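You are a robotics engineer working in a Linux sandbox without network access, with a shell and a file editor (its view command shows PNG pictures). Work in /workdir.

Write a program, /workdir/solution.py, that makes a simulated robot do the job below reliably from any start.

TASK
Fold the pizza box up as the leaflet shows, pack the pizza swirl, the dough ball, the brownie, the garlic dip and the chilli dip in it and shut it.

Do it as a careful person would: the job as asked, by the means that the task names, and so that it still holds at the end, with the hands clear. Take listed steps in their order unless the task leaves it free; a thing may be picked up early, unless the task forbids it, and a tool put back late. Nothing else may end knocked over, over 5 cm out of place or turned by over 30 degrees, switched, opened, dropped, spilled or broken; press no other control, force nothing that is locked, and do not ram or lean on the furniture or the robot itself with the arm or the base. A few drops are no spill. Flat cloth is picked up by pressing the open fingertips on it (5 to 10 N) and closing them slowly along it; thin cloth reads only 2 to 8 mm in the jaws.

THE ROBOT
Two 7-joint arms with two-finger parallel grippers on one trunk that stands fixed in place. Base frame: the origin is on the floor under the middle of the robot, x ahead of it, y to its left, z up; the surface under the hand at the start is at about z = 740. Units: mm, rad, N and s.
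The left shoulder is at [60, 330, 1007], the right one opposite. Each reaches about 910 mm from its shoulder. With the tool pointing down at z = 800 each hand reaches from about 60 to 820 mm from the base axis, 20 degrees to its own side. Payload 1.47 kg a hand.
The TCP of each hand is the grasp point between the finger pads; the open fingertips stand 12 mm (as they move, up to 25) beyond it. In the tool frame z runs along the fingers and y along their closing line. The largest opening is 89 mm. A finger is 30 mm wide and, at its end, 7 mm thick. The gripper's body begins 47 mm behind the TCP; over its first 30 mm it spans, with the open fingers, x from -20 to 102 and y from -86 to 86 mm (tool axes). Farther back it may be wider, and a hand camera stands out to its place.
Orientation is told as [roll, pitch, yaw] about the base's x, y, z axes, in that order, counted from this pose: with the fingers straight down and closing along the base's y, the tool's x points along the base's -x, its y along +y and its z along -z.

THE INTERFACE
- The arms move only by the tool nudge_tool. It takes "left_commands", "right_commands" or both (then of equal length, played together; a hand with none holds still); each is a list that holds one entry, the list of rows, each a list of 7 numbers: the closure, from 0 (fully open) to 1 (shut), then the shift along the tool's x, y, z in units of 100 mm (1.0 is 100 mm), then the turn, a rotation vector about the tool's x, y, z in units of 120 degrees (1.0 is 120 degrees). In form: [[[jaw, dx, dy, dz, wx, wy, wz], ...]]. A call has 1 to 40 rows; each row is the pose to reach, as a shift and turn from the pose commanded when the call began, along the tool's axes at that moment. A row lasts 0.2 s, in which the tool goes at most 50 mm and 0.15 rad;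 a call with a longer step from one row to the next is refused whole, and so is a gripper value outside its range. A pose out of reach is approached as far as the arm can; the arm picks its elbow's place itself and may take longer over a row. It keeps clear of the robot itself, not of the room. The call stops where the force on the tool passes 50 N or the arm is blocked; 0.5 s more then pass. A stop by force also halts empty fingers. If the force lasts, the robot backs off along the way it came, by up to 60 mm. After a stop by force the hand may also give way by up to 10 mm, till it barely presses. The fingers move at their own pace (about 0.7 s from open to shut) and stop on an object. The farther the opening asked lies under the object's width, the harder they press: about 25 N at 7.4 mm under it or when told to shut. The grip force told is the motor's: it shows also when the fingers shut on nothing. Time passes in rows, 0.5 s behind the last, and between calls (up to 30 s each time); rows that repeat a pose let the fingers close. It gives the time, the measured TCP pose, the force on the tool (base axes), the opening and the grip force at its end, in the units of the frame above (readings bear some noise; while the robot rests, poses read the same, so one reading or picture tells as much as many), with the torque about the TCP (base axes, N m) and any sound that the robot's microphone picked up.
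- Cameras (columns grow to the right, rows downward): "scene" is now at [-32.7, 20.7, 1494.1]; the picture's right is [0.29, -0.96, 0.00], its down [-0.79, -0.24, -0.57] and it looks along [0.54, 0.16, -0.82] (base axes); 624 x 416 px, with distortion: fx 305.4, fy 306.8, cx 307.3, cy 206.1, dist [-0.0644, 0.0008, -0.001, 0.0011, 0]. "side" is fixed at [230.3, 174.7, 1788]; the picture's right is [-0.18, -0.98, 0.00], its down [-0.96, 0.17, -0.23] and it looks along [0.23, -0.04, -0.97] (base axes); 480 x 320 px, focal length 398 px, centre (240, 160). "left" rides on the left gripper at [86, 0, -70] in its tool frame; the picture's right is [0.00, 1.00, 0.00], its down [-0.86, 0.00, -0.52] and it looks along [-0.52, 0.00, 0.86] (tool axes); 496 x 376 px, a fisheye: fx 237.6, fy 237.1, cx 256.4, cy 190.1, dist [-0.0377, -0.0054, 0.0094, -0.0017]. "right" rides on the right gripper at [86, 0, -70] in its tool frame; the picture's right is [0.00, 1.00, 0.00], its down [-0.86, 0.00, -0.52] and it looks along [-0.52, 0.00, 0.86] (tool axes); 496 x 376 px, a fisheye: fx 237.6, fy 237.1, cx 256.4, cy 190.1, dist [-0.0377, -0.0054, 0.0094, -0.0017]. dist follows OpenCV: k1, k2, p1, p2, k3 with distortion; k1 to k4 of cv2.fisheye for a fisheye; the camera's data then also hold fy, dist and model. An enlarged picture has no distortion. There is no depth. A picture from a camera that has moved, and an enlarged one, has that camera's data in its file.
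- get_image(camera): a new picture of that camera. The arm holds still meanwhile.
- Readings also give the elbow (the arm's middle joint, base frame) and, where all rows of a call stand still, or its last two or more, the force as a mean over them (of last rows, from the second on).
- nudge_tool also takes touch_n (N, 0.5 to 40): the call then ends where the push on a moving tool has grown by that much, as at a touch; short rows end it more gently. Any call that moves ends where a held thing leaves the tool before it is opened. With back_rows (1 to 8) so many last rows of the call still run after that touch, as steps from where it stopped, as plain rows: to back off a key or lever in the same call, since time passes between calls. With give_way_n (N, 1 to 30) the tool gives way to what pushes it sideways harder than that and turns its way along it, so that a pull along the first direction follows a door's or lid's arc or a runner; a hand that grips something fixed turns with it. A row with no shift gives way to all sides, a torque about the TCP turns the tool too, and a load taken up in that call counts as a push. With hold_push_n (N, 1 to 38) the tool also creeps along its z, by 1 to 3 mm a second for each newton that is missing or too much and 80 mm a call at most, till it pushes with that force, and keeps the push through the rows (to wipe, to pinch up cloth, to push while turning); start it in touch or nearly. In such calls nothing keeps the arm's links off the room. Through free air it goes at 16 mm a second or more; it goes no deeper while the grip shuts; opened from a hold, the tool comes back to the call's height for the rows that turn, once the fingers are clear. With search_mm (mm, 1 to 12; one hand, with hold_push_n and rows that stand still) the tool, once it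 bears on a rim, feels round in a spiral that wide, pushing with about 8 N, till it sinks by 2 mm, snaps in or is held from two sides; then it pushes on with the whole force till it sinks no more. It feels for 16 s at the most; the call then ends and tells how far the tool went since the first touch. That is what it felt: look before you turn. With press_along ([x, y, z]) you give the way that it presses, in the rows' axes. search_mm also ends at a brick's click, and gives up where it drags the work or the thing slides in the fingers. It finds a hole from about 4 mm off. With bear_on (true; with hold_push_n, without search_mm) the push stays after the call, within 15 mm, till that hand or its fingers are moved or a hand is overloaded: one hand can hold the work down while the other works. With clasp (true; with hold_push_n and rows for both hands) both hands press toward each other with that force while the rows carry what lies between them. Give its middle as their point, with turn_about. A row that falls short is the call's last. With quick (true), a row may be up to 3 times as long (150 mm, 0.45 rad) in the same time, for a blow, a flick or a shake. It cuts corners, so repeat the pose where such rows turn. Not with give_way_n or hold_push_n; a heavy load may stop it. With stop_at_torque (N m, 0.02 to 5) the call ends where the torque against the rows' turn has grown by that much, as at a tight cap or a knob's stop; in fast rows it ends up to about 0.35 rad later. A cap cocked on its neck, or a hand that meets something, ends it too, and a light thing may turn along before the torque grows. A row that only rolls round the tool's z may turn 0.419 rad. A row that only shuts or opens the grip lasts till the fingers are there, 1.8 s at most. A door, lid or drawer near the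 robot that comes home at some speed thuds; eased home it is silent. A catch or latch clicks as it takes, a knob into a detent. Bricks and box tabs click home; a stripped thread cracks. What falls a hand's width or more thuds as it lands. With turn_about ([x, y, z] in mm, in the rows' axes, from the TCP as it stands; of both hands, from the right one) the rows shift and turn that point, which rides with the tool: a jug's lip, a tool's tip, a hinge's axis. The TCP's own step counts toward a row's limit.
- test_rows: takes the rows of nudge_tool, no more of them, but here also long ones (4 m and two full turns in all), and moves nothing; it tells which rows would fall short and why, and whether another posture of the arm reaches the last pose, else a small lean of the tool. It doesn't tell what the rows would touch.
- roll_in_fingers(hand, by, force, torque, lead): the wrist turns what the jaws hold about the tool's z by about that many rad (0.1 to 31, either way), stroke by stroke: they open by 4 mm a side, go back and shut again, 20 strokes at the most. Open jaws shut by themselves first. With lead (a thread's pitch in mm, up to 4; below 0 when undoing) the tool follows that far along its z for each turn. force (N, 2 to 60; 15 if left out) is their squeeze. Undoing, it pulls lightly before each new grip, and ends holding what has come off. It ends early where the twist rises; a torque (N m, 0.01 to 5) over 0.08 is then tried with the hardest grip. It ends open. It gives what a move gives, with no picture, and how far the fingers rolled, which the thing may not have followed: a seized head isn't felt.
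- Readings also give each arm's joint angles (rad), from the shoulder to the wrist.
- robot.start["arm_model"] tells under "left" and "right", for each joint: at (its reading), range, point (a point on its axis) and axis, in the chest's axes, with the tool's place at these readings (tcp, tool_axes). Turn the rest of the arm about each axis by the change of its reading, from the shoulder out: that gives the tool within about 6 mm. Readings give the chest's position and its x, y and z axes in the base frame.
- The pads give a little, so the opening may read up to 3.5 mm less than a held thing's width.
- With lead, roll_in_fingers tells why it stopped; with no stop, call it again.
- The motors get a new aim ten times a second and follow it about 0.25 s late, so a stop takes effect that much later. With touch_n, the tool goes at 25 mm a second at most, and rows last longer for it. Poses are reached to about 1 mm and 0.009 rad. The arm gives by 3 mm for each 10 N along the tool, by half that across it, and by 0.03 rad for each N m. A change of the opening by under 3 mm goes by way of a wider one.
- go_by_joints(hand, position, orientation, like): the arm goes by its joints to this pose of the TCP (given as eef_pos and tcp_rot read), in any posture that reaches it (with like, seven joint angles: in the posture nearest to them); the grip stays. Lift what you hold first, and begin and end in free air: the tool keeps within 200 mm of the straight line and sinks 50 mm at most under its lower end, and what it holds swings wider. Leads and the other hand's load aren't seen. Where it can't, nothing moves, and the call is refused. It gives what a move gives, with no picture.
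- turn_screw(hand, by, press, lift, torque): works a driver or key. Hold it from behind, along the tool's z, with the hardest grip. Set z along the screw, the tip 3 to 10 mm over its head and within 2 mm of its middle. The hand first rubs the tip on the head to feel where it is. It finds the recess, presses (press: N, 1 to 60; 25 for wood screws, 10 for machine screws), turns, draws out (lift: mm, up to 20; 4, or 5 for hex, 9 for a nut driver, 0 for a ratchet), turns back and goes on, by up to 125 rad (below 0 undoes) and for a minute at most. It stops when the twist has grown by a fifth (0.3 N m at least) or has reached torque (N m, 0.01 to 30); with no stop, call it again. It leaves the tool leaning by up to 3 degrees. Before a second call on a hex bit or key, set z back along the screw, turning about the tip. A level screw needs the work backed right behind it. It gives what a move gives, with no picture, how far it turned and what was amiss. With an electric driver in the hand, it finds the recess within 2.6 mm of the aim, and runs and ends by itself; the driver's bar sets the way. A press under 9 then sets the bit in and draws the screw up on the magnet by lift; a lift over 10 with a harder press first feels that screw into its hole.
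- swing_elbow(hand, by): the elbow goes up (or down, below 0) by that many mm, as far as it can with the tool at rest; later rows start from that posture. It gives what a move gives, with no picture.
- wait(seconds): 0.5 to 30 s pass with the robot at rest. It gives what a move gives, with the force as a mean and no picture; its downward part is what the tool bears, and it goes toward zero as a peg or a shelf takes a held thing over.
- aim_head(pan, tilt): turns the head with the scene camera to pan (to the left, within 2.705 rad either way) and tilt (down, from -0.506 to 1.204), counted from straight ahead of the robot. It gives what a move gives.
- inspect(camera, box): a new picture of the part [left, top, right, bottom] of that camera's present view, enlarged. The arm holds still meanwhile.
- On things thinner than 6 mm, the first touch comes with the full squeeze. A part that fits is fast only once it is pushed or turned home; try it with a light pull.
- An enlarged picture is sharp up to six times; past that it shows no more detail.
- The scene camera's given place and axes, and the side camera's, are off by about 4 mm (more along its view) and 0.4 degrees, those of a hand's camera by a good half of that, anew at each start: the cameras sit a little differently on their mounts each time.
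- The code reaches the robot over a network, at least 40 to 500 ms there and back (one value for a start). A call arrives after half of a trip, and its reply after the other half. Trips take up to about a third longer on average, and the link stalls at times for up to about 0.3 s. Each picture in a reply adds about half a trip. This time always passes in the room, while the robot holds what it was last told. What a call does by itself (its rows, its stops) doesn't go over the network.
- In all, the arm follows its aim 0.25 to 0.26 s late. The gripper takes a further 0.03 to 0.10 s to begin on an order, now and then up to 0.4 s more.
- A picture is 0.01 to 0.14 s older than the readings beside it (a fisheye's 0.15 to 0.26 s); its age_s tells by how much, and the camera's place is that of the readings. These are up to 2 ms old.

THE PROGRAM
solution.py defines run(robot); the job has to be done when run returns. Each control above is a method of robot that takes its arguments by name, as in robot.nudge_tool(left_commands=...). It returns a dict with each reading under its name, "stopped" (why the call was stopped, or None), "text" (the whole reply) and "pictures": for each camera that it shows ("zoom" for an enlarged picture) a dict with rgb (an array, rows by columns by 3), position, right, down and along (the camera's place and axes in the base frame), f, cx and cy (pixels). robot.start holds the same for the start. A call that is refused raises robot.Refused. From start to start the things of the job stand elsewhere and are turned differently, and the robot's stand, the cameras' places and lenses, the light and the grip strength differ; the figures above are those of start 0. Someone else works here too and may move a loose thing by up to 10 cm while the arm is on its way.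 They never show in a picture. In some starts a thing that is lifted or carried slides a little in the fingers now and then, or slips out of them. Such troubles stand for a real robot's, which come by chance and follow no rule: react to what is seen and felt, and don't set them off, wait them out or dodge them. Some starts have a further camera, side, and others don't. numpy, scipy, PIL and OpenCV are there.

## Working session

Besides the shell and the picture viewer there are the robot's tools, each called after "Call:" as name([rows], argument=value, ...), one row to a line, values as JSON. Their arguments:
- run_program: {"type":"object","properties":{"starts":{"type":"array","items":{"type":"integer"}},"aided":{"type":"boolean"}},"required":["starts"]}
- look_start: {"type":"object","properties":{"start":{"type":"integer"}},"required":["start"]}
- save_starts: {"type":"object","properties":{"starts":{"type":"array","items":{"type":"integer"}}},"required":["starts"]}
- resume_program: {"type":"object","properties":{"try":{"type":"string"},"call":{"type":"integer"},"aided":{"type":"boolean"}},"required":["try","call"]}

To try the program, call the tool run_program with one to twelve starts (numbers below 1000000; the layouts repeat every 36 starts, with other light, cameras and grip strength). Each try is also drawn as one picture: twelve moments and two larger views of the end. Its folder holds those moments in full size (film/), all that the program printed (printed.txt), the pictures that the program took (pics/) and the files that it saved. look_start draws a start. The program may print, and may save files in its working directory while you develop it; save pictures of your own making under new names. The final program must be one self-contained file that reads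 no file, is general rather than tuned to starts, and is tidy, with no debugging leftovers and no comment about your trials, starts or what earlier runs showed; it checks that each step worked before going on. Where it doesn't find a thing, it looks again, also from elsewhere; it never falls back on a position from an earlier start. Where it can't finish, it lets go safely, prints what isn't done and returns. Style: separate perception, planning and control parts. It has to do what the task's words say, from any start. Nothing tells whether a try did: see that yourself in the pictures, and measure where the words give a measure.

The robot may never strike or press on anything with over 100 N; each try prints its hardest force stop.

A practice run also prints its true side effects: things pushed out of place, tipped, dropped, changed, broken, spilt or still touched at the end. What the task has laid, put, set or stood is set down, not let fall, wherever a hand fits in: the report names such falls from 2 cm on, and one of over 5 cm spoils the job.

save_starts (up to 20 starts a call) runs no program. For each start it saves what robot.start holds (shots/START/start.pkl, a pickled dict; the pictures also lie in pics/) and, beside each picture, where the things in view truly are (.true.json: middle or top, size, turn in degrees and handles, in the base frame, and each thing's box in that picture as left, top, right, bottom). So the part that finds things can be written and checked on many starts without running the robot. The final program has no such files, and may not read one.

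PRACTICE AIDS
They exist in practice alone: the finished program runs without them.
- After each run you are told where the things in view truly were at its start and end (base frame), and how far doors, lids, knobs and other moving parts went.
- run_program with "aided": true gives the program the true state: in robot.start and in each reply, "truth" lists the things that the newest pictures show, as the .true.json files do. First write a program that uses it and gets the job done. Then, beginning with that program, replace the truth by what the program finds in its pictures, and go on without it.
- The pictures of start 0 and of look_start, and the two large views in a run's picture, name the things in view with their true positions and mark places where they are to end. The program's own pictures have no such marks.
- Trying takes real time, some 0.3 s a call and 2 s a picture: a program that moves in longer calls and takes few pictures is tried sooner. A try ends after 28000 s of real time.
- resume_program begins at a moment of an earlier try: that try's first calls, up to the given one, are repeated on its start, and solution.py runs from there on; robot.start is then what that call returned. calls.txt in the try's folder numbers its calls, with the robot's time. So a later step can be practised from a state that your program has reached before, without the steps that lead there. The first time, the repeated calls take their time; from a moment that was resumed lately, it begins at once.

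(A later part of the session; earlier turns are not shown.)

Call:
run_program(starts=[2,12,18,31,5,9], aided=true)

```text
start 2: the program ran to its end; ended at 561 s after 302 calls; force stops 0; side effects: pizza box is still touched; picture: runs/062_start2/film.png
truly, at the start (base frame, mm): pizza box middle [477.0, 122.0, 741.0], turned -178.0 degrees; pizza swirl middle [456.0, 439.0, 761.0], turned 77.0 degrees; pizza box inside top [477.0, 121.0, 743.0], turned -178.0 degrees; dough ball middle [549.0, 418.0, 764.0], turned 117.0 degrees; brownie middle [642.0, 397.0, 760.0], turned 85.0 degrees; garlic dip middle [519.0, 504.0, 762.0], turned -103.0 degrees; chilli dip middle [613.0, 483.0, 762.0], turned -83.0 degrees; pizza box back wall middle [481.0, -1.0, 741.0], turned to -0.0 degrees (shut 90.0, open 0.0); pizza box right back ear middle [363.0, -4.0, 741.0], turned to 0.0 degrees (shut 90.0, open 0.0); pizza box lid middle [484.0, -119.0, 741.0], turned to 0.0 degrees (shut 90.0, open 0.0); pizza box left back ear middle [599.0, 3.0, 741.0], turned to 0.0 degrees (shut 90.0, open 0.0); pizza box right side middle [359.0, 119.0, 741.0], turned to 0.0 degrees (shut 90.0, open 0.0); pizza box right lid wing middle [377.0, -126.0, 741.0], turned to 0.0 degrees (shut 90.0, open 0.0); pizza box left side middle [595.0, 126.0, 741.0], turned to 0.0 degrees (shut 90.0, open 0.0); pizza box left lid wing middle [592.0, -119.0, 741.0], turned to 0.0 degrees (shut 90.0, open 0.0); white serving board middle [558.0, 457.0, 745.0], turned -103.0 degrees
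truly, at the end (base frame, mm): pizza box middle [471.0, 216.0, 741.0], turned -167.0 degrees; pizza swirl middle [456.0, 439.0, 761.0], turned 77.0 degrees; pizza box inside top [471.0, 214.0, 743.0], turned -167.0 degrees; dough ball middle [549.0, 418.0, 764.0], turned 117.0 degrees; brownie middle [642.0, 397.0, 760.0], turned 85.0 degrees; garlic dip middle [519.0, 504.0, 762.0], turned -103.0 degrees; chilli dip middle [613.0, 483.0, 762.0], turned -83.0 degrees; pizza box wall top middle [443.0, 341.0, 787.0], turned to 57.0 degrees (shut 90.0, open 0.0); pizza box right back ear middle [431.0, 111.0, 768.0], turned to 88.4 degrees (shut 90.0, open 0.0); pizza box right side middle [382.0, 196.0, 768.0], turned to 90.0 degrees (shut 90.0, open 0.0); pizza box inner wall middle [448.0, 317.0, 801.0], turned to 44.2 degrees (shut 90.0, open 0.0); pizza box back wall middle [498.0, 96.0, 741.0], turned to 0.0 degrees (shut 90.0, open 0.0); pizza box front wall middle [446.0, 326.0, 762.0], turned to 51.8 degrees (shut 90.0, open 0.0); pizza box left back ear middle [552.0, 136.0, 768.0], turned to 86.2 degrees (shut 90.0, open 0.0); pizza box left front ear middle [511.0, 321.0, 768.0], turned to 88.8 degrees (shut 90.0, open 0.0); pizza box left side middle [560.0, 236.0, 768.0], turned to 90.0 degrees (shut 90.0, open 0.0)
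truly, parts that move: pizza box back wall turns from 90 (shut) to 0 (open) degrees: -0 at the start, -2.7 to 2.7 on the way, 0 at the end; pizza box right back ear turns from 90 (shut) to 0 (open) degrees: 0 at the start, -55.8 to 153.3 on the way, 88.4 at the end; pizza box lid turns from 90 (shut) to 0 (open) degrees: 0 at the start, -0.2 to 0 on the way, 0 at the end; pizza box left back ear turns from 90 (shut) to 0 (open) degrees: 0 at the start, -68.4 to 151.6 on the way, 86.2 at the end; pizza box right side turns from 90 (shut) to 0 (open) degrees: 0 at the start, 0 to 153.9 on the way, 90 at the end; pizza box right lid wing turns from 90 (shut) to 0 (open) degrees: 0 at the start, 0 to 0 on the way, 0 at the end; pizza box left side turns from 90 (shut) to 0 (open) degrees: 0 at the start, 0 to 158.1 on the way, 90 at the end; pizza box left lid wing turns from 90 (shut) to 0 (open) degrees: 0 at the start, 0 to 0 on the way, 0 at the end
lock the front wall over the ears: the tabs did not click into their slots
lock the front wall over the ears: the tabs did not click into their slots
lock the front wall over the ears: the tabs did not click into their slots
lock the front wall over the ears: the tabs did not click into their slots
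FAILED call 298 Trouble('stopped in row 10 (left hand): the arm was blocked (hand on something outside); the commanded pose is now the measured one') @ perform:1323 > lock_front:1507 > move:1107 Fs=90 Ns=90 Ffe=89 Nfe=87 Fbe=86 Nbe=88 f1=52 f2=57 f3=44

start 12: the program ran to its end; ended at 660 s after 364 calls; force stops 0; side effects: none; picture: runs/062_start12/film.png
truly, at the start (base frame, mm): pizza box middle [509.0, 207.0, 741.0], turned 144.0 degrees; pizza swirl middle [439.0, 454.0, 761.0], turned 101.0 degrees; pizza box inside top [508.0, 205.0, 743.0], turned 144.0 degrees; dough ball middle [532.0, 472.0, 764.0], turned 141.0 degrees; brownie middle [625.0, 490.0, 760.0], turned 109.0 degrees; garlic dip middle [470.0, 539.0, 762.0], turned -79.0 degrees; chilli dip middle [564.0, 558.0, 762.0], turned -59.0 degrees; pizza box lid middle [367.0, 11.0, 741.0], turned to -0.0 degrees (shut 90.0, open 0.0); pizza box back wall middle [437.0, 107.0, 741.0], turned to -0.0 degrees (shut 90.0, open 0.0); pizza box left lid wing middle [452.0, -55.0, 741.0], turned to 0.0 degrees (shut 90.0, open 0.0); pizza box right lid wing middle [278.0, 72.0, 741.0], turned to 0.0 degrees (shut 90.0, open 0.0); pizza box right front ear middle [486.0, 375.0, 741.0], turned to -0.0 degrees (shut 90.0, open 0.0); pizza box left back ear middle [532.0, 38.0, 741.0], turned to 0.0 degrees (shut 90.0, open 0.0); pizza box lid flap middle [300.0, -80.0, 741.0], turned to 0.0 degrees (shut 90.0, open 0.0); pizza box right back ear middle [342.0, 177.0, 741.0], turned to 0.0 degrees (shut 90.0, open 0.0); pizza box right side middle [414.0, 276.0, 741.0], turned to 0.0 degrees (shut 90.0, open 0.0)
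truly, at the end (base frame, mm): pizza box middle [453.0, 261.0, 741.0], turned -177.0 degrees; pizza swirl middle [439.0, 454.0, 761.0], turned 101.0 degrees; pizza box inside top [453.0, 259.0, 743.0], turned -177.0 degrees; dough ball middle [532.0, 472.0, 764.0], turned 141.0 degrees; brownie middle [625.0, 490.0, 760.0], turned 109.0 degrees; garlic dip middle [470.0, 539.0, 762.0], turned -79.0 degrees; chilli dip middle [564.0, 558.0, 762.0], turned -59.0 degrees; pizza box wall top middle [447.0, 390.0, 787.0], turned to 37.8 degrees (shut 90.0, open 0.0); pizza box inner wall middle [449.0, 365.0, 799.0], turned to 71.3 degrees (shut 90.0, open 0.0); pizza box right back ear middle [394.0, 165.0, 769.0], turned to 90.5 degrees (shut 90.0, open 0.0); pizza box front wall middle [448.0, 373.0, 763.0], turned to 52.1 degrees (shut 90.0, open 0.0); pizza box left back ear middle [520.0, 171.0, 769.0], turned to 90.5 degrees (shut 90.0, open 0.0); pizza box left front ear middle [512.0, 357.0, 769.0], turned to 88.7 degrees (shut 90.0, open 0.0); pizza box back wall middle [459.0, 137.0, 742.0], turned to 0.1 degrees (shut 90.0, open 0.0); pizza box right side middle [361.0, 256.0, 768.0], turned to 88.1 degrees (shut 90.0, open 0.0); pizza box right front ear middle [386.0, 352.0, 769.0], turned to 87.9 degrees (shut 90.0, open 0.0)
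truly, parts that move: pizza box lid turns from 90 (shut) to 0 (open) degrees: -0 at the start, -0.2 to 0.1 on the way, -0.1 at the end; pizza box back wall turns from 90 (shut) to 0 (open) degrees: -0 at the start, -0 to 2.5 on the way, 0.1 at the end; pizza box left lid wing turns from 90 (shut) to 0 (open) degrees: 0 at the start, 0 to 0.2 on the way, 0.2 at the end; pizza box right lid wing turns from 90 (shut) to 0 (open) degrees: 0 at the start, 0 to 0.1 on the way, 0.1 at the end; pizza box right front ear turns from 90 (shut) to 0 (open) degrees: -0 at the start, -56.2 to 150.1 on the way, 87.9 at the end; pizza box left back ear turns from 90 (shut) to 0 (open) degrees: 0 at the start, -68.1 to 156 on the way, 90.5 at the end; pizza box lid flap turns from 90 (shut) to 0 (open) degrees: 0 at the start, 0 to 0 on the way, 0 at the end; pizza box right back ear turns from 90 (shut) to 0 (open) degrees: 0 at the start, -56.2 to 155.9 on the way, 90.5 at the end
lock the front wall over the ears: the tabs did not click into their slots
lock the front wall over the ears: the tabs did not click into their slots
lock the front wall over the ears: the tabs did not click into their slots
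lock the front wall over the ears: the tabs did not click into their slots
FAILED call 361 Trouble('the tabs did not click into their slots') @ perform:1323 > lock_front:1522 Fs=88 Ns=88 Ffe=89 Nfe=88 Fbe=90 Nbe=90 f1=52 f2=38 f3=71

start 18: the program ran to its end; ended at 832 s after 479 calls; force stops 0; side effects: none; picture: runs/062_start18/film.png
truly, at the start (base frame, mm): pizza box middle [477.0, 170.0, 741.0], turned -172.0 degrees; pizza swirl middle [798.0, 500.0, 761.0], turned -96.0 degrees; pizza box inside top [477.0, 169.0, 743.0], turned -172.0 degrees; dough ball middle [704.0, 510.0, 764.0], turned -56.0 degrees; brownie middle [609.0, 521.0, 760.0], turned -88.0 degrees; garlic dip middle [743.0, 427.0, 762.0], turned 84.0 degrees; chilli dip middle [647.0, 438.0, 762.0], turned 104.0 degrees; pizza box back wall middle [494.0, 48.0, 741.0], turned to -0.0 degrees (shut 90.0, open 0.0); pizza box right back ear middle [377.0, 33.0, 741.0], turned to 0.0 degrees (shut 90.0, open 0.0); pizza box lid middle [510.0, -69.0, 741.0], turned to 0.0 degrees (shut 90.0, open 0.0); pizza box right side middle [360.0, 154.0, 741.0], turned to 0.0 degrees (shut 90.0, open 0.0); pizza box right lid wing middle [403.0, -87.0, 741.0], turned to 0.0 degrees (shut 90.0, open 0.0); pizza box left back ear middle [611.0, 65.0, 741.0], turned to 0.0 degrees (shut 90.0, open 0.0); pizza box left lid wing middle [617.0, -58.0, 741.0], turned to 0.0 degrees (shut 90.0, open 0.0); pizza box left side middle [594.0, 186.0, 741.0], turned to 0.0 degrees (shut 90.0, open 0.0); pizza box right front ear middle [344.0, 276.0, 741.0], turned to -0.0 degrees (shut 90.0, open 0.0)
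truly, at the end (base frame, mm): pizza box middle [470.0, 159.0, 741.0], turned 173.0 degrees; pizza swirl middle [498.0, 120.0, 754.0], turned -116.0 degrees; pizza box inside top [470.0, 157.0, 743.0], turned 173.0 degrees; dough ball middle [432.0, 126.0, 757.0], turned -79.0 degrees; brownie middle [475.0, 191.0, 753.0], turned -97.0 degrees; garlic dip middle [422.0, 199.0, 755.0], turned 69.0 degrees; chilli dip middle [527.0, 186.0, 755.0], turned 86.0 degrees; pizza box lid middle [457.0, 43.0, 872.0], turned to 50.7 degrees (shut 90.0, open 0.0); pizza box lid flap middle [460.0, 76.0, 974.0], turned to 47.0 degrees (shut 90.0, open 0.0); pizza box left lid wing middle [543.0, 54.0, 872.0], turned to 95.6 degrees (shut 90.0, open 0.0); pizza box right lid wing middle [375.0, 74.0, 872.0], turned to 95.6 degrees (shut 90.0, open 0.0); pizza box wall top middle [481.0, 252.0, 795.0], turned to 84.7 degrees (shut 90.0, open 0.0); pizza box front wall middle [482.0, 255.0, 768.0], turned to 89.5 degrees (shut 90.0, open 0.0); pizza box inner wall middle [481.0, 248.0, 769.0], turned to 94.5 degrees (shut 90.0, open 0.0); pizza box back wall middle [457.0, 45.0, 762.0], turned to 48.8 degrees (shut 90.0, open 0.0); pizza box left front ear middle [543.0, 244.0, 768.0], turned to 89.6 degrees (shut 90.0, open 0.0)
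truly, parts that move: pizza box back wall turns from 90 (shut) to 0 (open) degrees: -0 at the start, -0.1 to 90.5 on the way, 48.8 at the end; pizza box right back ear turns from 90 (shut) to 0 (open) degrees: 0 at the start, -56.5 to 157.9 on the way, 90.1 at the end; pizza box lid turns from 90 (shut) to 0 (open) degrees: 0 at the start, -0.2 to 87.3 on the way, 50.7 at the end; pizza box right side turns from 90 (shut) to 0 (open) degrees: 0 at the start, -0.1 to 154.2 on the way, 88.9 at the end; pizza box right lid wing turns from 90 (shut) to 0 (open) degrees: 0 at the start, 0 to 164.8 on the way, 95.6 at the end; pizza box left back ear turns from 90 (shut) to 0 (open) degrees: 0 at the start, -65.7 to 157.6 on the way, 90.1 at the end; pizza box left lid wing turns from 90 (shut) to 0 (open) degrees: 0 at the start, 0 to 164.2 on the way, 95.6 at the end; pizza box left side turns from 90 (shut) to 0 (open) degrees: 0 at the start, 0 to 156.9 on the way, 88.9 at the end
pack the brownie: the fingers came down on the brownie
END t=832 Fs=89 Ns=89 Ffe=90 Nfe=90 Fbe=90 Nbe=90 f1=90 f2=85 f3=94 k1=49 k2=51 k3=47 Fw=96 Nw=96

start 31: the program ran to its end; ended at 1249 s after 608 calls; force stops 0; side effects: none; picture: runs/062_start31/film.png
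truly, at the start (base frame, mm): pizza box middle [374.0, 210.0, 741.0], turned 179.0 degrees; pizza swirl middle [424.0, 528.0, 761.0], turned 95.0 degrees; pizza box inside top [374.0, 208.0, 743.0], turned 179.0 degrees; dough ball middle [518.0, 536.0, 764.0], turned 135.0 degrees; brownie middle [613.0, 544.0, 760.0], turned 103.0 degrees; garlic dip middle [464.0, 609.0, 762.0], turned -85.0 degrees; chilli dip middle [560.0, 617.0, 762.0], turned -65.0 degrees; pizza box back wall middle [371.0, 86.0, 741.0], turned to -0.0 degrees (shut 90.0, open 0.0); pizza box left back ear middle [489.0, 85.0, 741.0], turned to 0.0 degrees (shut 90.0, open 0.0); pizza box lid middle [369.0, -32.0, 741.0], turned to 0.0 degrees (shut 90.0, open 0.0); white serving board middle [515.0, 576.0, 745.0], turned -85.0 degrees; pizza box right back ear middle [253.0, 89.0, 741.0], turned to 0.0 degrees (shut 90.0, open 0.0); pizza box inner wall middle [377.0, 392.0, 741.0], turned to -0.0 degrees (shut 90.0, open 0.0); pizza box left lid wing middle [477.0, -37.0, 741.0], turned to 0.0 degrees (shut 90.0, open 0.0); pizza box wall top middle [377.0, 363.0, 741.0], turned to -0.0 degrees (shut 90.0, open 0.0); pizza box right lid wing middle [261.0, -33.0, 741.0], turned to 0.0 degrees (shut 90.0, open 0.0)
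truly, at the end (base frame, mm): pizza box middle [424.0, 264.0, 741.0], turned 177.0 degrees; pizza swirl middle [455.0, 225.0, 754.0], turned 63.0 degrees; pizza box inside top [424.0, 263.0, 743.0], turned 177.0 degrees; dough ball middle [385.0, 228.0, 757.0], turned 96.0 degrees; brownie middle [427.0, 295.0, 753.0], turned 87.0 degrees; garlic dip middle [373.0, 301.0, 755.0], turned -123.0 degrees; chilli dip middle [479.0, 293.0, 755.0], turned -99.0 degrees; pizza box wall top middle [429.0, 358.0, 795.0], turned to 87.3 degrees (shut 90.0, open 0.0); pizza box front wall middle [429.0, 361.0, 768.0], turned to 89.5 degrees (shut 90.0, open 0.0); pizza box inner wall middle [429.0, 354.0, 769.0], turned to 91.9 degrees (shut 90.0, open 0.0); pizza box lid flap middle [429.0, 349.0, 770.0], turned to 86.8 degrees (shut 90.0, open 0.0); pizza box back wall middle [418.0, 167.0, 768.0], turned to 87.7 degrees (shut 90.0, open 0.0); pizza box right front ear middle [367.0, 361.0, 768.0], turned to 89.6 degrees (shut 90.0, open 0.0); pizza box left front ear middle [491.0, 354.0, 767.0], turned to 89.6 degrees (shut 90.0, open 0.0); pizza box right back ear middle [357.0, 175.0, 768.0], turned to 89.5 degrees (shut 90.0, open 0.0); pizza box left back ear middle [480.0, 167.0, 767.0], turned to 89.5 degrees (shut 90.0, open 0.0)
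truly, parts that move: pizza box back wall turns from 90 (shut) to 0 (open) degrees: -0 at the start, -0.1 to 90.5 on the way, 87.7 at the end; pizza box left back ear turns from 90 (shut) to 0 (open) degrees: 0 at the start, -68.1 to 149.6 on the way, 89.5 at the end; pizza box lid turns from 90 (shut) to 0 (open) degrees: 0 at the start, -0.2 to 93 on the way, 93 at the end; pizza box right back ear turns from 90 (shut) to 0 (open) degrees: 0 at the start, -55.4 to 156.3 on the way, 89.5 at the end; pizza box inner wall turns from 90 (shut) to 0 (open) degrees: -0 at the start, -0 to 108.3 on the way, 91.9 at the end; pizza box left lid wing turns from 90 (shut) to 0 (open) degrees: 0 at the start, 0 to 165.3 on the way, 96.4 at the end; pizza box wall top turns from 90 (shut) to 0 (open) degrees: -0 at the start, -0 to 96.4 on the way, 87.3 at the end; pizza box right lid wing turns from 90 (shut) to 0 (open) degrees: 0 at the start, 0 to 164 on the way, 95.9 at the end
lock the front wall over the ears: the tabs did not click into their slots
lock the front wall over the ears: the tabs did not click into their slots
pack the dough ball: the dough ball is not between the fingers
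END t=1247 Fs=91 Ns=91 Ffe=90 Nfe=90 Fbe=90 Nbe=90 f1=90 f2=87 f3=92 k1=88 k2=93 k3=87 Fw=96 Nw=96

start 5: the program ran to its end; ended at 934 s after 566 calls; force stops 0; side effects: none; picture: runs/062_start5/film.png
truly, at the start (base frame, mm): pizza box middle [372.0, 111.0, 741.0], turned -160.0 degrees; pizza swirl middle [406.0, 377.0, 761.0], turned 97.0 degrees; pizza box inside top [373.0, 109.0, 743.0], turned -160.0 degrees; dough ball middle [500.0, 388.0, 764.0], turned 137.0 degrees; brownie middle [595.0, 398.0, 760.0], turned 105.0 degrees; garlic dip middle [444.0, 460.0, 762.0], turned -83.0 degrees; chilli dip middle [539.0, 471.0, 762.0], turned -63.0 degrees; pizza box inner wall middle [311.0, 283.0, 741.0], turned to -0.0 degrees (shut 90.0, open 0.0); pizza box wall top middle [321.0, 255.0, 741.0], turned to -0.0 degrees (shut 90.0, open 0.0); pizza box front wall middle [331.0, 227.0, 741.0], turned to -0.0 degrees (shut 90.0, open 0.0); pizza box back wall middle [414.0, -5.0, 741.0], turned to -0.0 degrees (shut 90.0, open 0.0); pizza box right front ear middle [220.0, 187.0, 741.0], turned to -0.0 degrees (shut 90.0, open 0.0); pizza box right side middle [261.0, 71.0, 741.0], turned to 0.0 degrees (shut 90.0, open 0.0); pizza box left side middle [483.0, 151.0, 741.0], turned to 0.0 degrees (shut 90.0, open 0.0); pizza box right back ear middle [302.0, -44.0, 741.0], turned to 0.0 degrees (shut 90.0, open 0.0); pizza box left back ear middle [524.0, 35.0, 741.0], turned to 0.0 degrees (shut 90.0, open 0.0)
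truly, at the end (base frame, mm): pizza box middle [424.0, 115.0, 741.0], turned 172.0 degrees; pizza swirl middle [406.0, 377.0, 761.0], turned 97.0 degrees; pizza box inside top [424.0, 113.0, 743.0], turned 172.0 degrees; dough ball middle [500.0, 388.0, 764.0], turned 137.0 degrees; brownie middle [595.0, 398.0, 760.0], turned 105.0 degrees; garlic dip middle [444.0, 460.0, 762.0], turned -83.0 degrees; chilli dip middle [539.0, 471.0, 762.0], turned -63.0 degrees; pizza box lid middle [391.0, -113.0, 797.0], turned to 3.0 degrees (shut 90.0, open 0.0); pizza box left lid wing middle [475.0, -120.0, 817.0], turned to 95.5 degrees (shut 90.0, open 0.0); pizza box back wall middle [407.0, -6.0, 751.0], turned to 20.6 degrees (shut 90.0, open 0.0); pizza box right lid wing middle [285.0, -98.0, 805.0], turned to 21.0 degrees (shut 90.0, open 0.0); pizza box left back ear middle [472.0, 11.0, 768.0], turned to 86.0 degrees (shut 90.0, open 0.0); pizza box lid flap middle [378.0, -201.0, 855.0], turned to 52.0 degrees (shut 90.0, open 0.0); pizza box right back ear middle [349.0, 32.0, 768.0], turned to 91.9 degrees (shut 90.0, open 0.0); yellow cloth middle [318.0, -404.0, 760.0]; pizza box right side middle [334.0, 128.0, 768.0], turned to 89.9 degrees (shut 90.0, open 0.0)
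truly, parts that move: pizza box inner wall turns from 90 (shut) to 0 (open) degrees: -0 at the start, -0 to 108.8 on the way, 93.4 at the end; pizza box wall top turns from 90 (shut) to 0 (open) degrees: -0 at the start, -0 to 88.1 on the way, 85.8 at the end; pizza box front wall turns from 90 (shut) to 0 (open) degrees: -0 at the start, -0.1 to 90.5 on the way, 89.5 at the end; pizza box back wall turns from 90 (shut) to 0 (open) degrees: -0 at the start, -0.1 to 22.1 on the way, 20.6 at the end; pizza box right front ear turns from 90 (shut) to 0 (open) degrees: -0 at the start, -52.3 to 154.1 on the way, 89.6 at the end; pizza box right side turns from 90 (shut) to 0 (open) degrees: 0 at the start, 0 to 152.9 on the way, 89.9 at the end; pizza box left side turns from 90 (shut) to 0 (open) degrees: 0 at the start, 0 to 158.1 on the way, 89.9 at the end; pizza box right back ear turns from 90 (shut) to 0 (open) degrees: 0 at the start, -52.2 to 158 on the way, 91.9 at the end
lock the front wall over the ears: the tabs did not click into their slots
fold up the near wing: right hand out of reach, approached as far as the arm can: row 1 (row 1
fold up the near wing: right hand out of reach, approached as far as the arm can: row 2 (row 2
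fold up the near wing: right hand out of reach, approached as far as the arm can: row 2 (row 2
fold up the near wing: right hand out of reach, approached as far as the arm can: row 2 (row 2
FAILED call 559 Trouble("right hand out of reach, approached as far as the arm can: row 1 (row 1: the arm would meet the robot's body; short by 5.0 mm and 0.0 rad)") @ perform:1323 > fold:1473 > bend_over:1253 > move:1114 > check_arrival:1124 Fs=90 Ns=90 Ffe=90 Nfe=90 Fbe=86 Nbe=92 f1=90 f2=86 f3=93 k1=21 k2=2 k3=52 Fw=96 Nw=21

start 9: the program ran to its end; ended at 874 s after 453 calls; force stops 0; side effects: none; picture: runs/062_start9/film.png
truly, at the start (base frame, mm): pizza box middle [453.0, 91.0, 741.0], turned 157.0 degrees; pizza swirl middle [363.0, 422.0, 761.0], turned 75.0 degrees; pizza box inside top [452.0, 90.0, 743.0], turned 157.0 degrees; dough ball middle [455.0, 397.0, 764.0], turned 115.0 degrees; brownie middle [547.0, 373.0, 760.0], turned 83.0 degrees; garlic dip middle [428.0, 485.0, 762.0], turned -105.0 degrees; chilli dip middle [521.0, 460.0, 762.0], turned -85.0 degrees; pizza box left side middle [561.0, 45.0, 741.0], turned to 0.0 degrees (shut 90.0, open 0.0); pizza box right side middle [344.0, 137.0, 741.0], turned to 0.0 degrees (shut 90.0, open 0.0); pizza box back wall middle [405.0, -22.0, 741.0], turned to -0.0 degrees (shut 90.0, open 0.0); pizza box front wall middle [501.0, 205.0, 741.0], turned to -0.0 degrees (shut 90.0, open 0.0); pizza box wall top middle [513.0, 232.0, 741.0], turned to -0.0 degrees (shut 90.0, open 0.0); white serving board middle [465.0, 436.0, 745.0], turned -105.0 degrees; pizza box left back ear middle [513.0, -68.0, 741.0], turned to 0.0 degrees (shut 90.0, open 0.0); pizza box left front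 ear middle [609.0, 158.0, 741.0], turned to -0.0 degrees (shut 90.0, open 0.0); pizza box right back ear middle [296.0, 25.0, 741.0], turned to 0.0 degrees (shut 90.0, open 0.0)
truly, at the end (base frame, mm): pizza box middle [459.0, 118.0, 741.0], turned 169.0 degrees; pizza swirl middle [484.0, 76.0, 754.0], turned 48.0 degrees; pizza box inside top [458.0, 116.0, 743.0], turned 169.0 degrees; dough ball middle [418.0, 87.0, 757.0], turned 94.0 degrees; brownie middle [468.0, 149.0, 753.0], turned 79.0 degrees; garlic dip middle [415.0, 160.0, 755.0], turned -69.0 degrees; chilli dip middle [514.0, 141.0, 755.0], turned -111.0 degrees; pizza box wall top middle [476.0, 210.0, 795.0], turned to 85.2 degrees (shut 90.0, open 0.0); pizza box front wall middle [477.0, 213.0, 768.0], turned to 89.5 degrees (shut 90.0, open 0.0); pizza box inner wall middle [475.0, 206.0, 769.0], turned to 94.0 degrees (shut 90.0, open 0.0); pizza box lid flap middle [475.0, 202.0, 771.0], turned to 86.9 degrees (shut 90.0, open 0.0); pizza box right front ear middle [415.0, 222.0, 768.0], turned to 89.6 degrees (shut 90.0, open 0.0); pizza box left front ear middle [537.0, 198.0, 768.0], turned to 89.6 degrees (shut 90.0, open 0.0); pizza box back wall middle [440.0, 22.0, 768.0], turned to 87.7 degrees (shut 90.0, open 0.0); white serving board middle [466.0, 436.0, 745.0], turned -105.0 degrees; pizza box right back ear middle [380.0, 38.0, 768.0], turned to 89.6 degrees (shut 90.0, open 0.0)
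truly, parts that move: pizza box left side turns from 90 (shut) to 0 (open) degrees: 0 at the start, 0 to 158.1 on the way, 89 at the end; pizza box right side turns from 90 (shut) to 0 (open) degrees: 0 at the start, 0 to 153.2 on the way, 89 at the end; pizza box back wall turns from 90 (shut) to 0 (open) degrees: -0 at the start, -0.1 to 90.5 on the way, 87.7 at the end; pizza box front wall turns from 90 (shut) to 0 (open) degrees: -0 at the start, -0.1 to 90.3 on the way, 89.5 at the end; pizza box wall top turns from 90 (shut) to 0 (open) degrees: -0 at the start, -0 to 85.5 on the way, 85.2 at the end; pizza box left back ear turns from 90 (shut) to 0 (open) degrees: 0 at the start, -68.5 to 156.1 on the way, 89.6 at the end; pizza box left front ear turns from 90 (shut) to 0 (open) degrees: -0 at the start, -68.5 to 153.3 on the way, 89.6 at the end; pizza box right back ear turns from 90 (shut) to 0 (open) degrees: 0 at the start, -53 to 152.1 on the way, 89.6 at the end
END t=873 Fs=89 Ns=89 Ffe=90 Nfe=90 Fbe=90 Nbe=90 f1=90 f2=85 f3=94 k1=88 k2=93 k3=87 Fw=96 Nw=96
```

```bash
cd /workdir; for s in 2 12 18 31 5 9; do echo "#### $s"; awk '/^== 8/,/^== 9/' runs/062_start$s/out.txt | sed 's/  */ /g' | grep -v "^ look" | awk '{ if ($1=="seat") {if (NR%1==0) print} else print}' | cut -c1-120 | head -24; done
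```

```text
#### 2
== 8 lock the front wall over the ears (call 161, t=302, real 639)
 seat 0 [-52.8 89.6 58.4] [-0.5 -0.8 -0.1] [-3.9 -1.3 15.2] 19.2 0
 seat 3 [-52.7 89.8 55.9] [-0.8 -0.8 2. ] [-2.9 -0.5 16.1] 19.2 0
 seat 6 [-52.5 90.1 55.6] [-2.2 -1.3 5.1] [-4.3 -1.1 18.8] 19.2 0
 seat 9 [-52.5 90.4 55.3] [-2.9 -3.8 8.6] [-4.5 0.8 18.9] 19.2 0
 seat 12 [-52.5 90.5 55.2] [-3.8 -4.4 11.9] [-2.2 -0.5 16.4] 19.2 0
 seat 15 [-52.4 90.8 55.1] [-5.8 -7.8 17.4] [-2.4 0.2 16.4] 19.2 0
 seat 18 [-52.1 91.1 55.1] [-7. -8.9 20.8] [-2.6 0.3 16. ] 18.9 0
 seat 21 [-51.9 91.3 55.6] [ -8.1 -11.7 25.2] [-2.4 0.1 15.9] 18.9 0
 seat 24 [-51.7 91.8 55.5] [ -9.1 -12.2 29.8] [-1.1 0.7 15.7] 18.9 0
Trying again to lock the front wall over the ears: the tabs did not click into their slots
 seat 0 [-51.4 90.3 59.2] [ 0.7 -0.3 0.4] [-7.7 1.5 25.8] 35.6 0
 seat 3 [-50.9 89.9 56.6] [ 0.6 -0.3 0.9] [-6.9 1.4 25.7] 35.6 0
 seat 6 [-51.1 89.9 55.7] [-0.1 -1.4 5.4] [-6.8 1.8 25.3] 35.6 0
 seat 9 [-51. 90.1 55.5] [ 0.7 -2.2 8.8] [-7.2 3. 25.6] 35.6 0
 seat 12 [-50.9 90.8 55.4] [-2.6 -4.4 12.1] [-5.7 2.5 25.9] 36.3 0
 seat 15 [-50.8 91.4 55.1] [-4.5 -5.7 17.9] [-6.2 3.3 24.1] 36.3 0
 seat 18 [-50.4 91.5 55.1] [-4.4 -7.3 20.4] [-6.2 2.3 23.9] 36.3 0
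 seat 21 [-50.3 91.6 55.2] [-6.4 -9. 24.2] [-5.3 3.3 23.6] 36.3 0
 seat 24 [-50.2 91.9 55.1] [ -7.3 -10.7 27.7] [-4.9 2.9 23.6] 36.8 0
Trying again to lock the front wall over the ears: the tabs did not click into their slots
 seat 0 [-51.3 89. 58. ] [ 0.1 -0.6 0.2] [-6.6 0.7 23.9] 37.6 0
 seat 3 [-51.6 89.2 55.9] [0.8 0.1 1. ] [-7.3 1.4 24.4] 37.6 0
 seat 6 [-51.6 89.3 55.4] [-0.3 -0.7 4.5] [-5.8 1. 23.7] 37.6 0
#### 12
== 8 lock the front wall over the ears (call 209, t=370, real 832)
 seat 0 [-51.4 89.7 58.7] [ 0.3 -0.7 1.1] [-0.9 -0.6 2.5] 9.3 0
 seat 3 [-51.4 90.1 58.2] [-0.3 -2.2 5.3] [-0.6 1.1 1.6] 9.3 0
 seat 6 [-51.3 90.9 58. ] [-0.5 -3.9 9.5] [1.3 2. 2.2] 9.3 0
 seat 9 [-51.3 91.3 57.9] [-2.3 -6.5 10.7] [0.3 3. 1.3] 9.5 0
 seat 12 [-51.1 91.9 57.7] [-1.8 -5.7 14.5] [0.9 2.9 1.7] 9.5 0
 seat 15 [-51. 92.5 57.6] [-3.9 -7.8 17.5] [1.5 3.3 0.8] 9.5 0
 seat 18 [-51.1 93.1 57.9] [-4. -8.7 21.5] [2.6 3.9 1.2] 9.9 0
 seat 21 [-50.9 93.7 57.7] [ -2.7 -10.9 24.4] [2.9 4.5 0.4] 9.9 0
 seat 24 [-50.8 94.5 57.6] [-3.8 -9.6 27.4] [ 2.6 5. -0.5] 9.9 0
Trying again to lock the front wall over the ears: the tabs did not click into their slots
 seat 0 [-52.1 90.8 59.7] [-0.5 -0.2 0.7] [0.2 1.2 4.2] 9.4 0
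 seat 3 [-52.1 91. 59.2] [-1.6 -0.8 6.1] [1. 1.1 3.7] 9.4 0
 seat 6 [-52.1 91.3 58.9] [-1. -1.2 10.1] [-0.3 1.3 4.4] 9.4 0
 seat 9 [-52.1 91.5 58.9] [-2.3 -4.6 13.5] [0. 1.5 4.5] 9.4 0
 seat 12 [-52.1 92.1 58.8] [-3.2 -4.9 16.1] [0.7 3.1 3.2] 9.4 0
 seat 15 [-51.8 93.1 58.6] [-5.2 -7.4 20.3] [1.4 2.1 2.1] 9.6 0
 seat 18 [-51.7 93.6 58.5] [-3.2 -7.3 22.7] [1.8 2.3 3.3] 9.6 0
 seat 21 [-51.6 94.1 58.5] [-4.7 -8.9 23.2] [1.9 4.4 1.5] 10.0 0
 seat 24 [-51.4 94.6 58.4] [-5.8 -9.2 27.8] [2.4 4. 1.6] 10.0 0
Trying again to lock the front wall over the ears: the tabs did not click into their slots
 seat 0 [-51.6 90.6 59.4] [-0.3 -0.1 2.6] [ 0.8 -0.3 0.8] 9.3 0
 seat 3 [-51.7 91. 59.1] [-1.1 -2.2 6. ] [ 0.7 0.9 -0.2] 9.3 0
 seat 6 [-51.6 91.5 58.8] [-0.7 -1.9 8.4] [1. 1.2 1. ] 9.3 0
#### 18
== 8 lock the front wall over the ears (call 192, t=346, real 770)
 seat 0 [-52.4 90.7 59.2] [ 0.4 -0.6 0.6] [-0.7 1. 6.4] 9.3 0
 seat 3 [-52.2 91.1 58.5] [ 0.2 -2.2 3.6] [-0.1 1.7 5.8] 9.3 0
 seat 6 [-52.1 91.3 58.4] [-1.2 -1.8 6.2] [0.2 1.8 5.8] 9.3 0
 seat 9 [-52.3 91.6 58.2] [-3. -4. 9.9] [-0. 2. 5.1] 9.3 0
 seat 12 [-52.3 92.7 57.9] [-3. -5.9 14.8] [0.7 2.4 3.6] 9.5 0
 seat 15 [-52. 93. 57.8] [-3.5 -5.7 17. ] [1.4 2.7 4.3] 9.5 0
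 seat 18 [-51.7 93.8 58. ] [-5.1 -8. 20.8] [2.3 3.1 3.7] 9.8 0
 seat 21 [-51.6 94.2 57.7] [-6. -9.5 24.7] [2.5 3.5 2.8] 9.8 0
 seat 24 [-51.7 94.4 56.7] [ -7.4 -10.5 26.4] [3.2 4. 1.7] 10.3 2
 angle front wall (88, 130)
== 9 get the lid's edge off the table (call 214, t=388, real 874)
#### 31
== 8 lock the front wall over the ears (call 262, t=535, real 1024)
 seat 0 [-51.8 91.7 57.2] [ 0.7 0.2 -0.2] [-1.8 -3.2 16.8] 19.6 0
 seat 3 [-50.3 89.4 55.4] [ 0.3 -0.2 0.5] [-2.6 -3.7 18.8] 19.6 0
 seat 6 [-50.5 89.6 54.6] [ 1.3 -2.6 4.1] [-2.8 -2.5 18. ] 19.6 0
 seat 9 [-50.5 89.8 54.5] [ 0.3 -5.6 6.5] [-2.1 -3. 18.5] 19.6 0
 seat 12 [-50.5 90.1 54.5] [ 0.3 -4.5 9.8] [-2.5 -2.1 17.5] 19.1 0
 seat 15 [-50.6 90.2 54.4] [-0.6 -7.2 13.1] [-1.4 -2.3 18.2] 19.1 0
 seat 18 [-50.4 90.9 54.4] [-1.2 -9.5 16.6] [-2.1 -1.1 17.1] 19.1 0
 seat 21 [-50.4 92. 54.2] [ -2.6 -10.2 20.3] [-2.3 -0.8 16.3] 19.1 0
 seat 24 [-50.2 92.2 54.2] [ -1.7 -10.3 21.4] [-0.3 -0.1 16.2] 19.1 0
Trying again to lock the front wall over the ears: the tabs did not click into their slots
 seat 0 [-54.1 87.7 56.8] [-0.4 -0.2 0.7] [-5.2 -2.3 17. ] 18.1 0
 seat 3 [-51.3 91.8 57.5] [-1.2 -3.1 3.3] [-2.9 -1.5 15.7] 17.7 0
 seat 6 [-51. 92.7 57.2] [-0.7 -3.2 4.9] [-2.3 -0.5 14.8] 17.7 0
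 seat 9 [-51. 92.8 57.2] [-2.5 -5.9 9.2] [-2.5 -0.4 14.9] 17.7 0
 seat 12 [-51. 93. 57.1] [-1. -6. 11.] [-2.8 0.5 15. ] 17.2 0
 seat 15 [-51.1 93.4 57. ] [-1.7 -9.1 15.4] [-2.1 0.1 15.7] 17.2 0
 seat 18 [-51. 93.8 57.1] [ -3.5 -10.3 18. ] [-1.8 0.2 15.1] 17.2 0
 seat 21 [-50.9 94.4 57. ] [ -4.1 -10.7 21.1] [-1.8 2. 14.2] 17.2 0
 seat 24 [-50.8 94.9 57. ] [ -3.8 -11.8 22.8] [-0.7 2.8 13. ] 17.2 0
Trying again to lock the front wall over the ears: the tabs did not click into their slots
 seat 0 [-52.2 90.9 57.5] [-1.5 0.7 3.5] [ 0.5 -0.3 -0.8] 9.5 2
 angle front wall (88, 130)
== 9 get the lid's edge off the table (call 343, t=718, real 1410)
#### 5
== 8 lock the front wall over the ears (call 282, t=444, real 1004)
 seat 0 [-51. 91.5 58.4] [-0.1 -0.3 0.1] [-1.4 -3.3 10.4] 16.9 0
 seat 3 [-52.2 89.3 56.5] [0.7 0.9 2.2] [-2. -2. 12.8] 16.9 0
 seat 6 [-52.2 89.3 56.3] [ 0.8 -2.1 6.2] [-2.7 -0.5 11.5] 16.0 0
 seat 9 [-52.2 89.5 56.2] [-1.4 -3.8 11.3] [-3.2 -1.6 12.2] 15.6 0
 seat 12 [-52.1 89.6 56.1] [-2.4 -6.4 16.3] [-3.2 -2.4 11.2] 15.3 0
 seat 15 [-52. 90.4 56.3] [-3. -8.7 19.5] [-1.9 -0.2 10.5] 15.3 0
 seat 18 [-51.7 91.4 56. ] [ -4. -11.5 24.6] [-1. 1.3 11.5] 15.3 0
 seat 21 [-51.7 91.6 55.9] [ -4.9 -11.8 26.9] [-1.6 1. 10.5] 14.6 0
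 seat 24 [-51.6 92.3 56. ] [ -5.4 -13.7 32.7] [-0.8 1.9 10.2] 14.6 0
Trying again to lock the front wall over the ears: the tabs did not click into their slots
 seat 0 [-53. 91. 57.8] [-0.6 0.9 1.4] [ 0.5 0.1 -0.5] 9.5 0
 seat 3 [-53. 91.1 57.4] [-1.4 -2.2 6.5] [ 0.4 1.1 -0.4] 9.5 0
 seat 6 [-53. 91.8 57. ] [-2.5 -5.1 9.7] [1.7 2.2 0.3] 9.5 0
 seat 9 [-52.9 92.6 56.9] [-1.9 -6.4 15. ] [0.7 1.1 0. ] 9.5 0
 seat 12 [-52.8 92.8 56.7] [-3.1 -7. 18.5] [1.4 2.7 0. ] 9.5 2
 angle front wall (88, 130)
== 9 get the lid's edge off the table (call 335, t=542, real 1234)
#### 9
== 8 lock the front wall over the ears (call 174, t=356, real 773)
 seat 0 [-51.9 90.3 59.1] [ 0.3 -0. 2.4] [-0.3 0.6 0.3] 9.0 0
 seat 3 [-51.9 90.3 58.9] [ 0.4 -1.8 4.9] [0.7 1. 0.4] 9.0 0
 seat 6 [-51.8 91.2 58.4] [-0.9 -4.8 12.3] [0.8 2.5 0.1] 9.0 0
 seat 9 [-51.8 91.6 58.3] [-2.1 -5.6 14.2] [ 1. 1.9 -0.2] 9.0 0
 seat 12 [-51.7 92.6 58.3] [-3.1 -5.9 17.8] [ 0.9 2.8 -0.2] 9.6 0
 seat 15 [-51.6 93.1 58.1] [-4.3 -8. 21. ] [ 1.7 3.4 -0.2] 9.6 0
 seat 18 [-51.4 93.9 58. ] [-4. -8.8 25. ] [ 2.4 3.8 -1.2] 10.0 0
 seat 21 [-51.3 94.4 57.7] [ -4.1 -10.6 28.1] [2.9 4.8 0.2] 10.0 0
 seat 24 [-51.1 94.5 56.6] [ -5.5 -11. 30.4] [ 1.6 5.9 -0.2] 10.4 2
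 angle front wall (88, 130)
== 9 get the lid's edge off the table (call 199, t=407, real 894)
```

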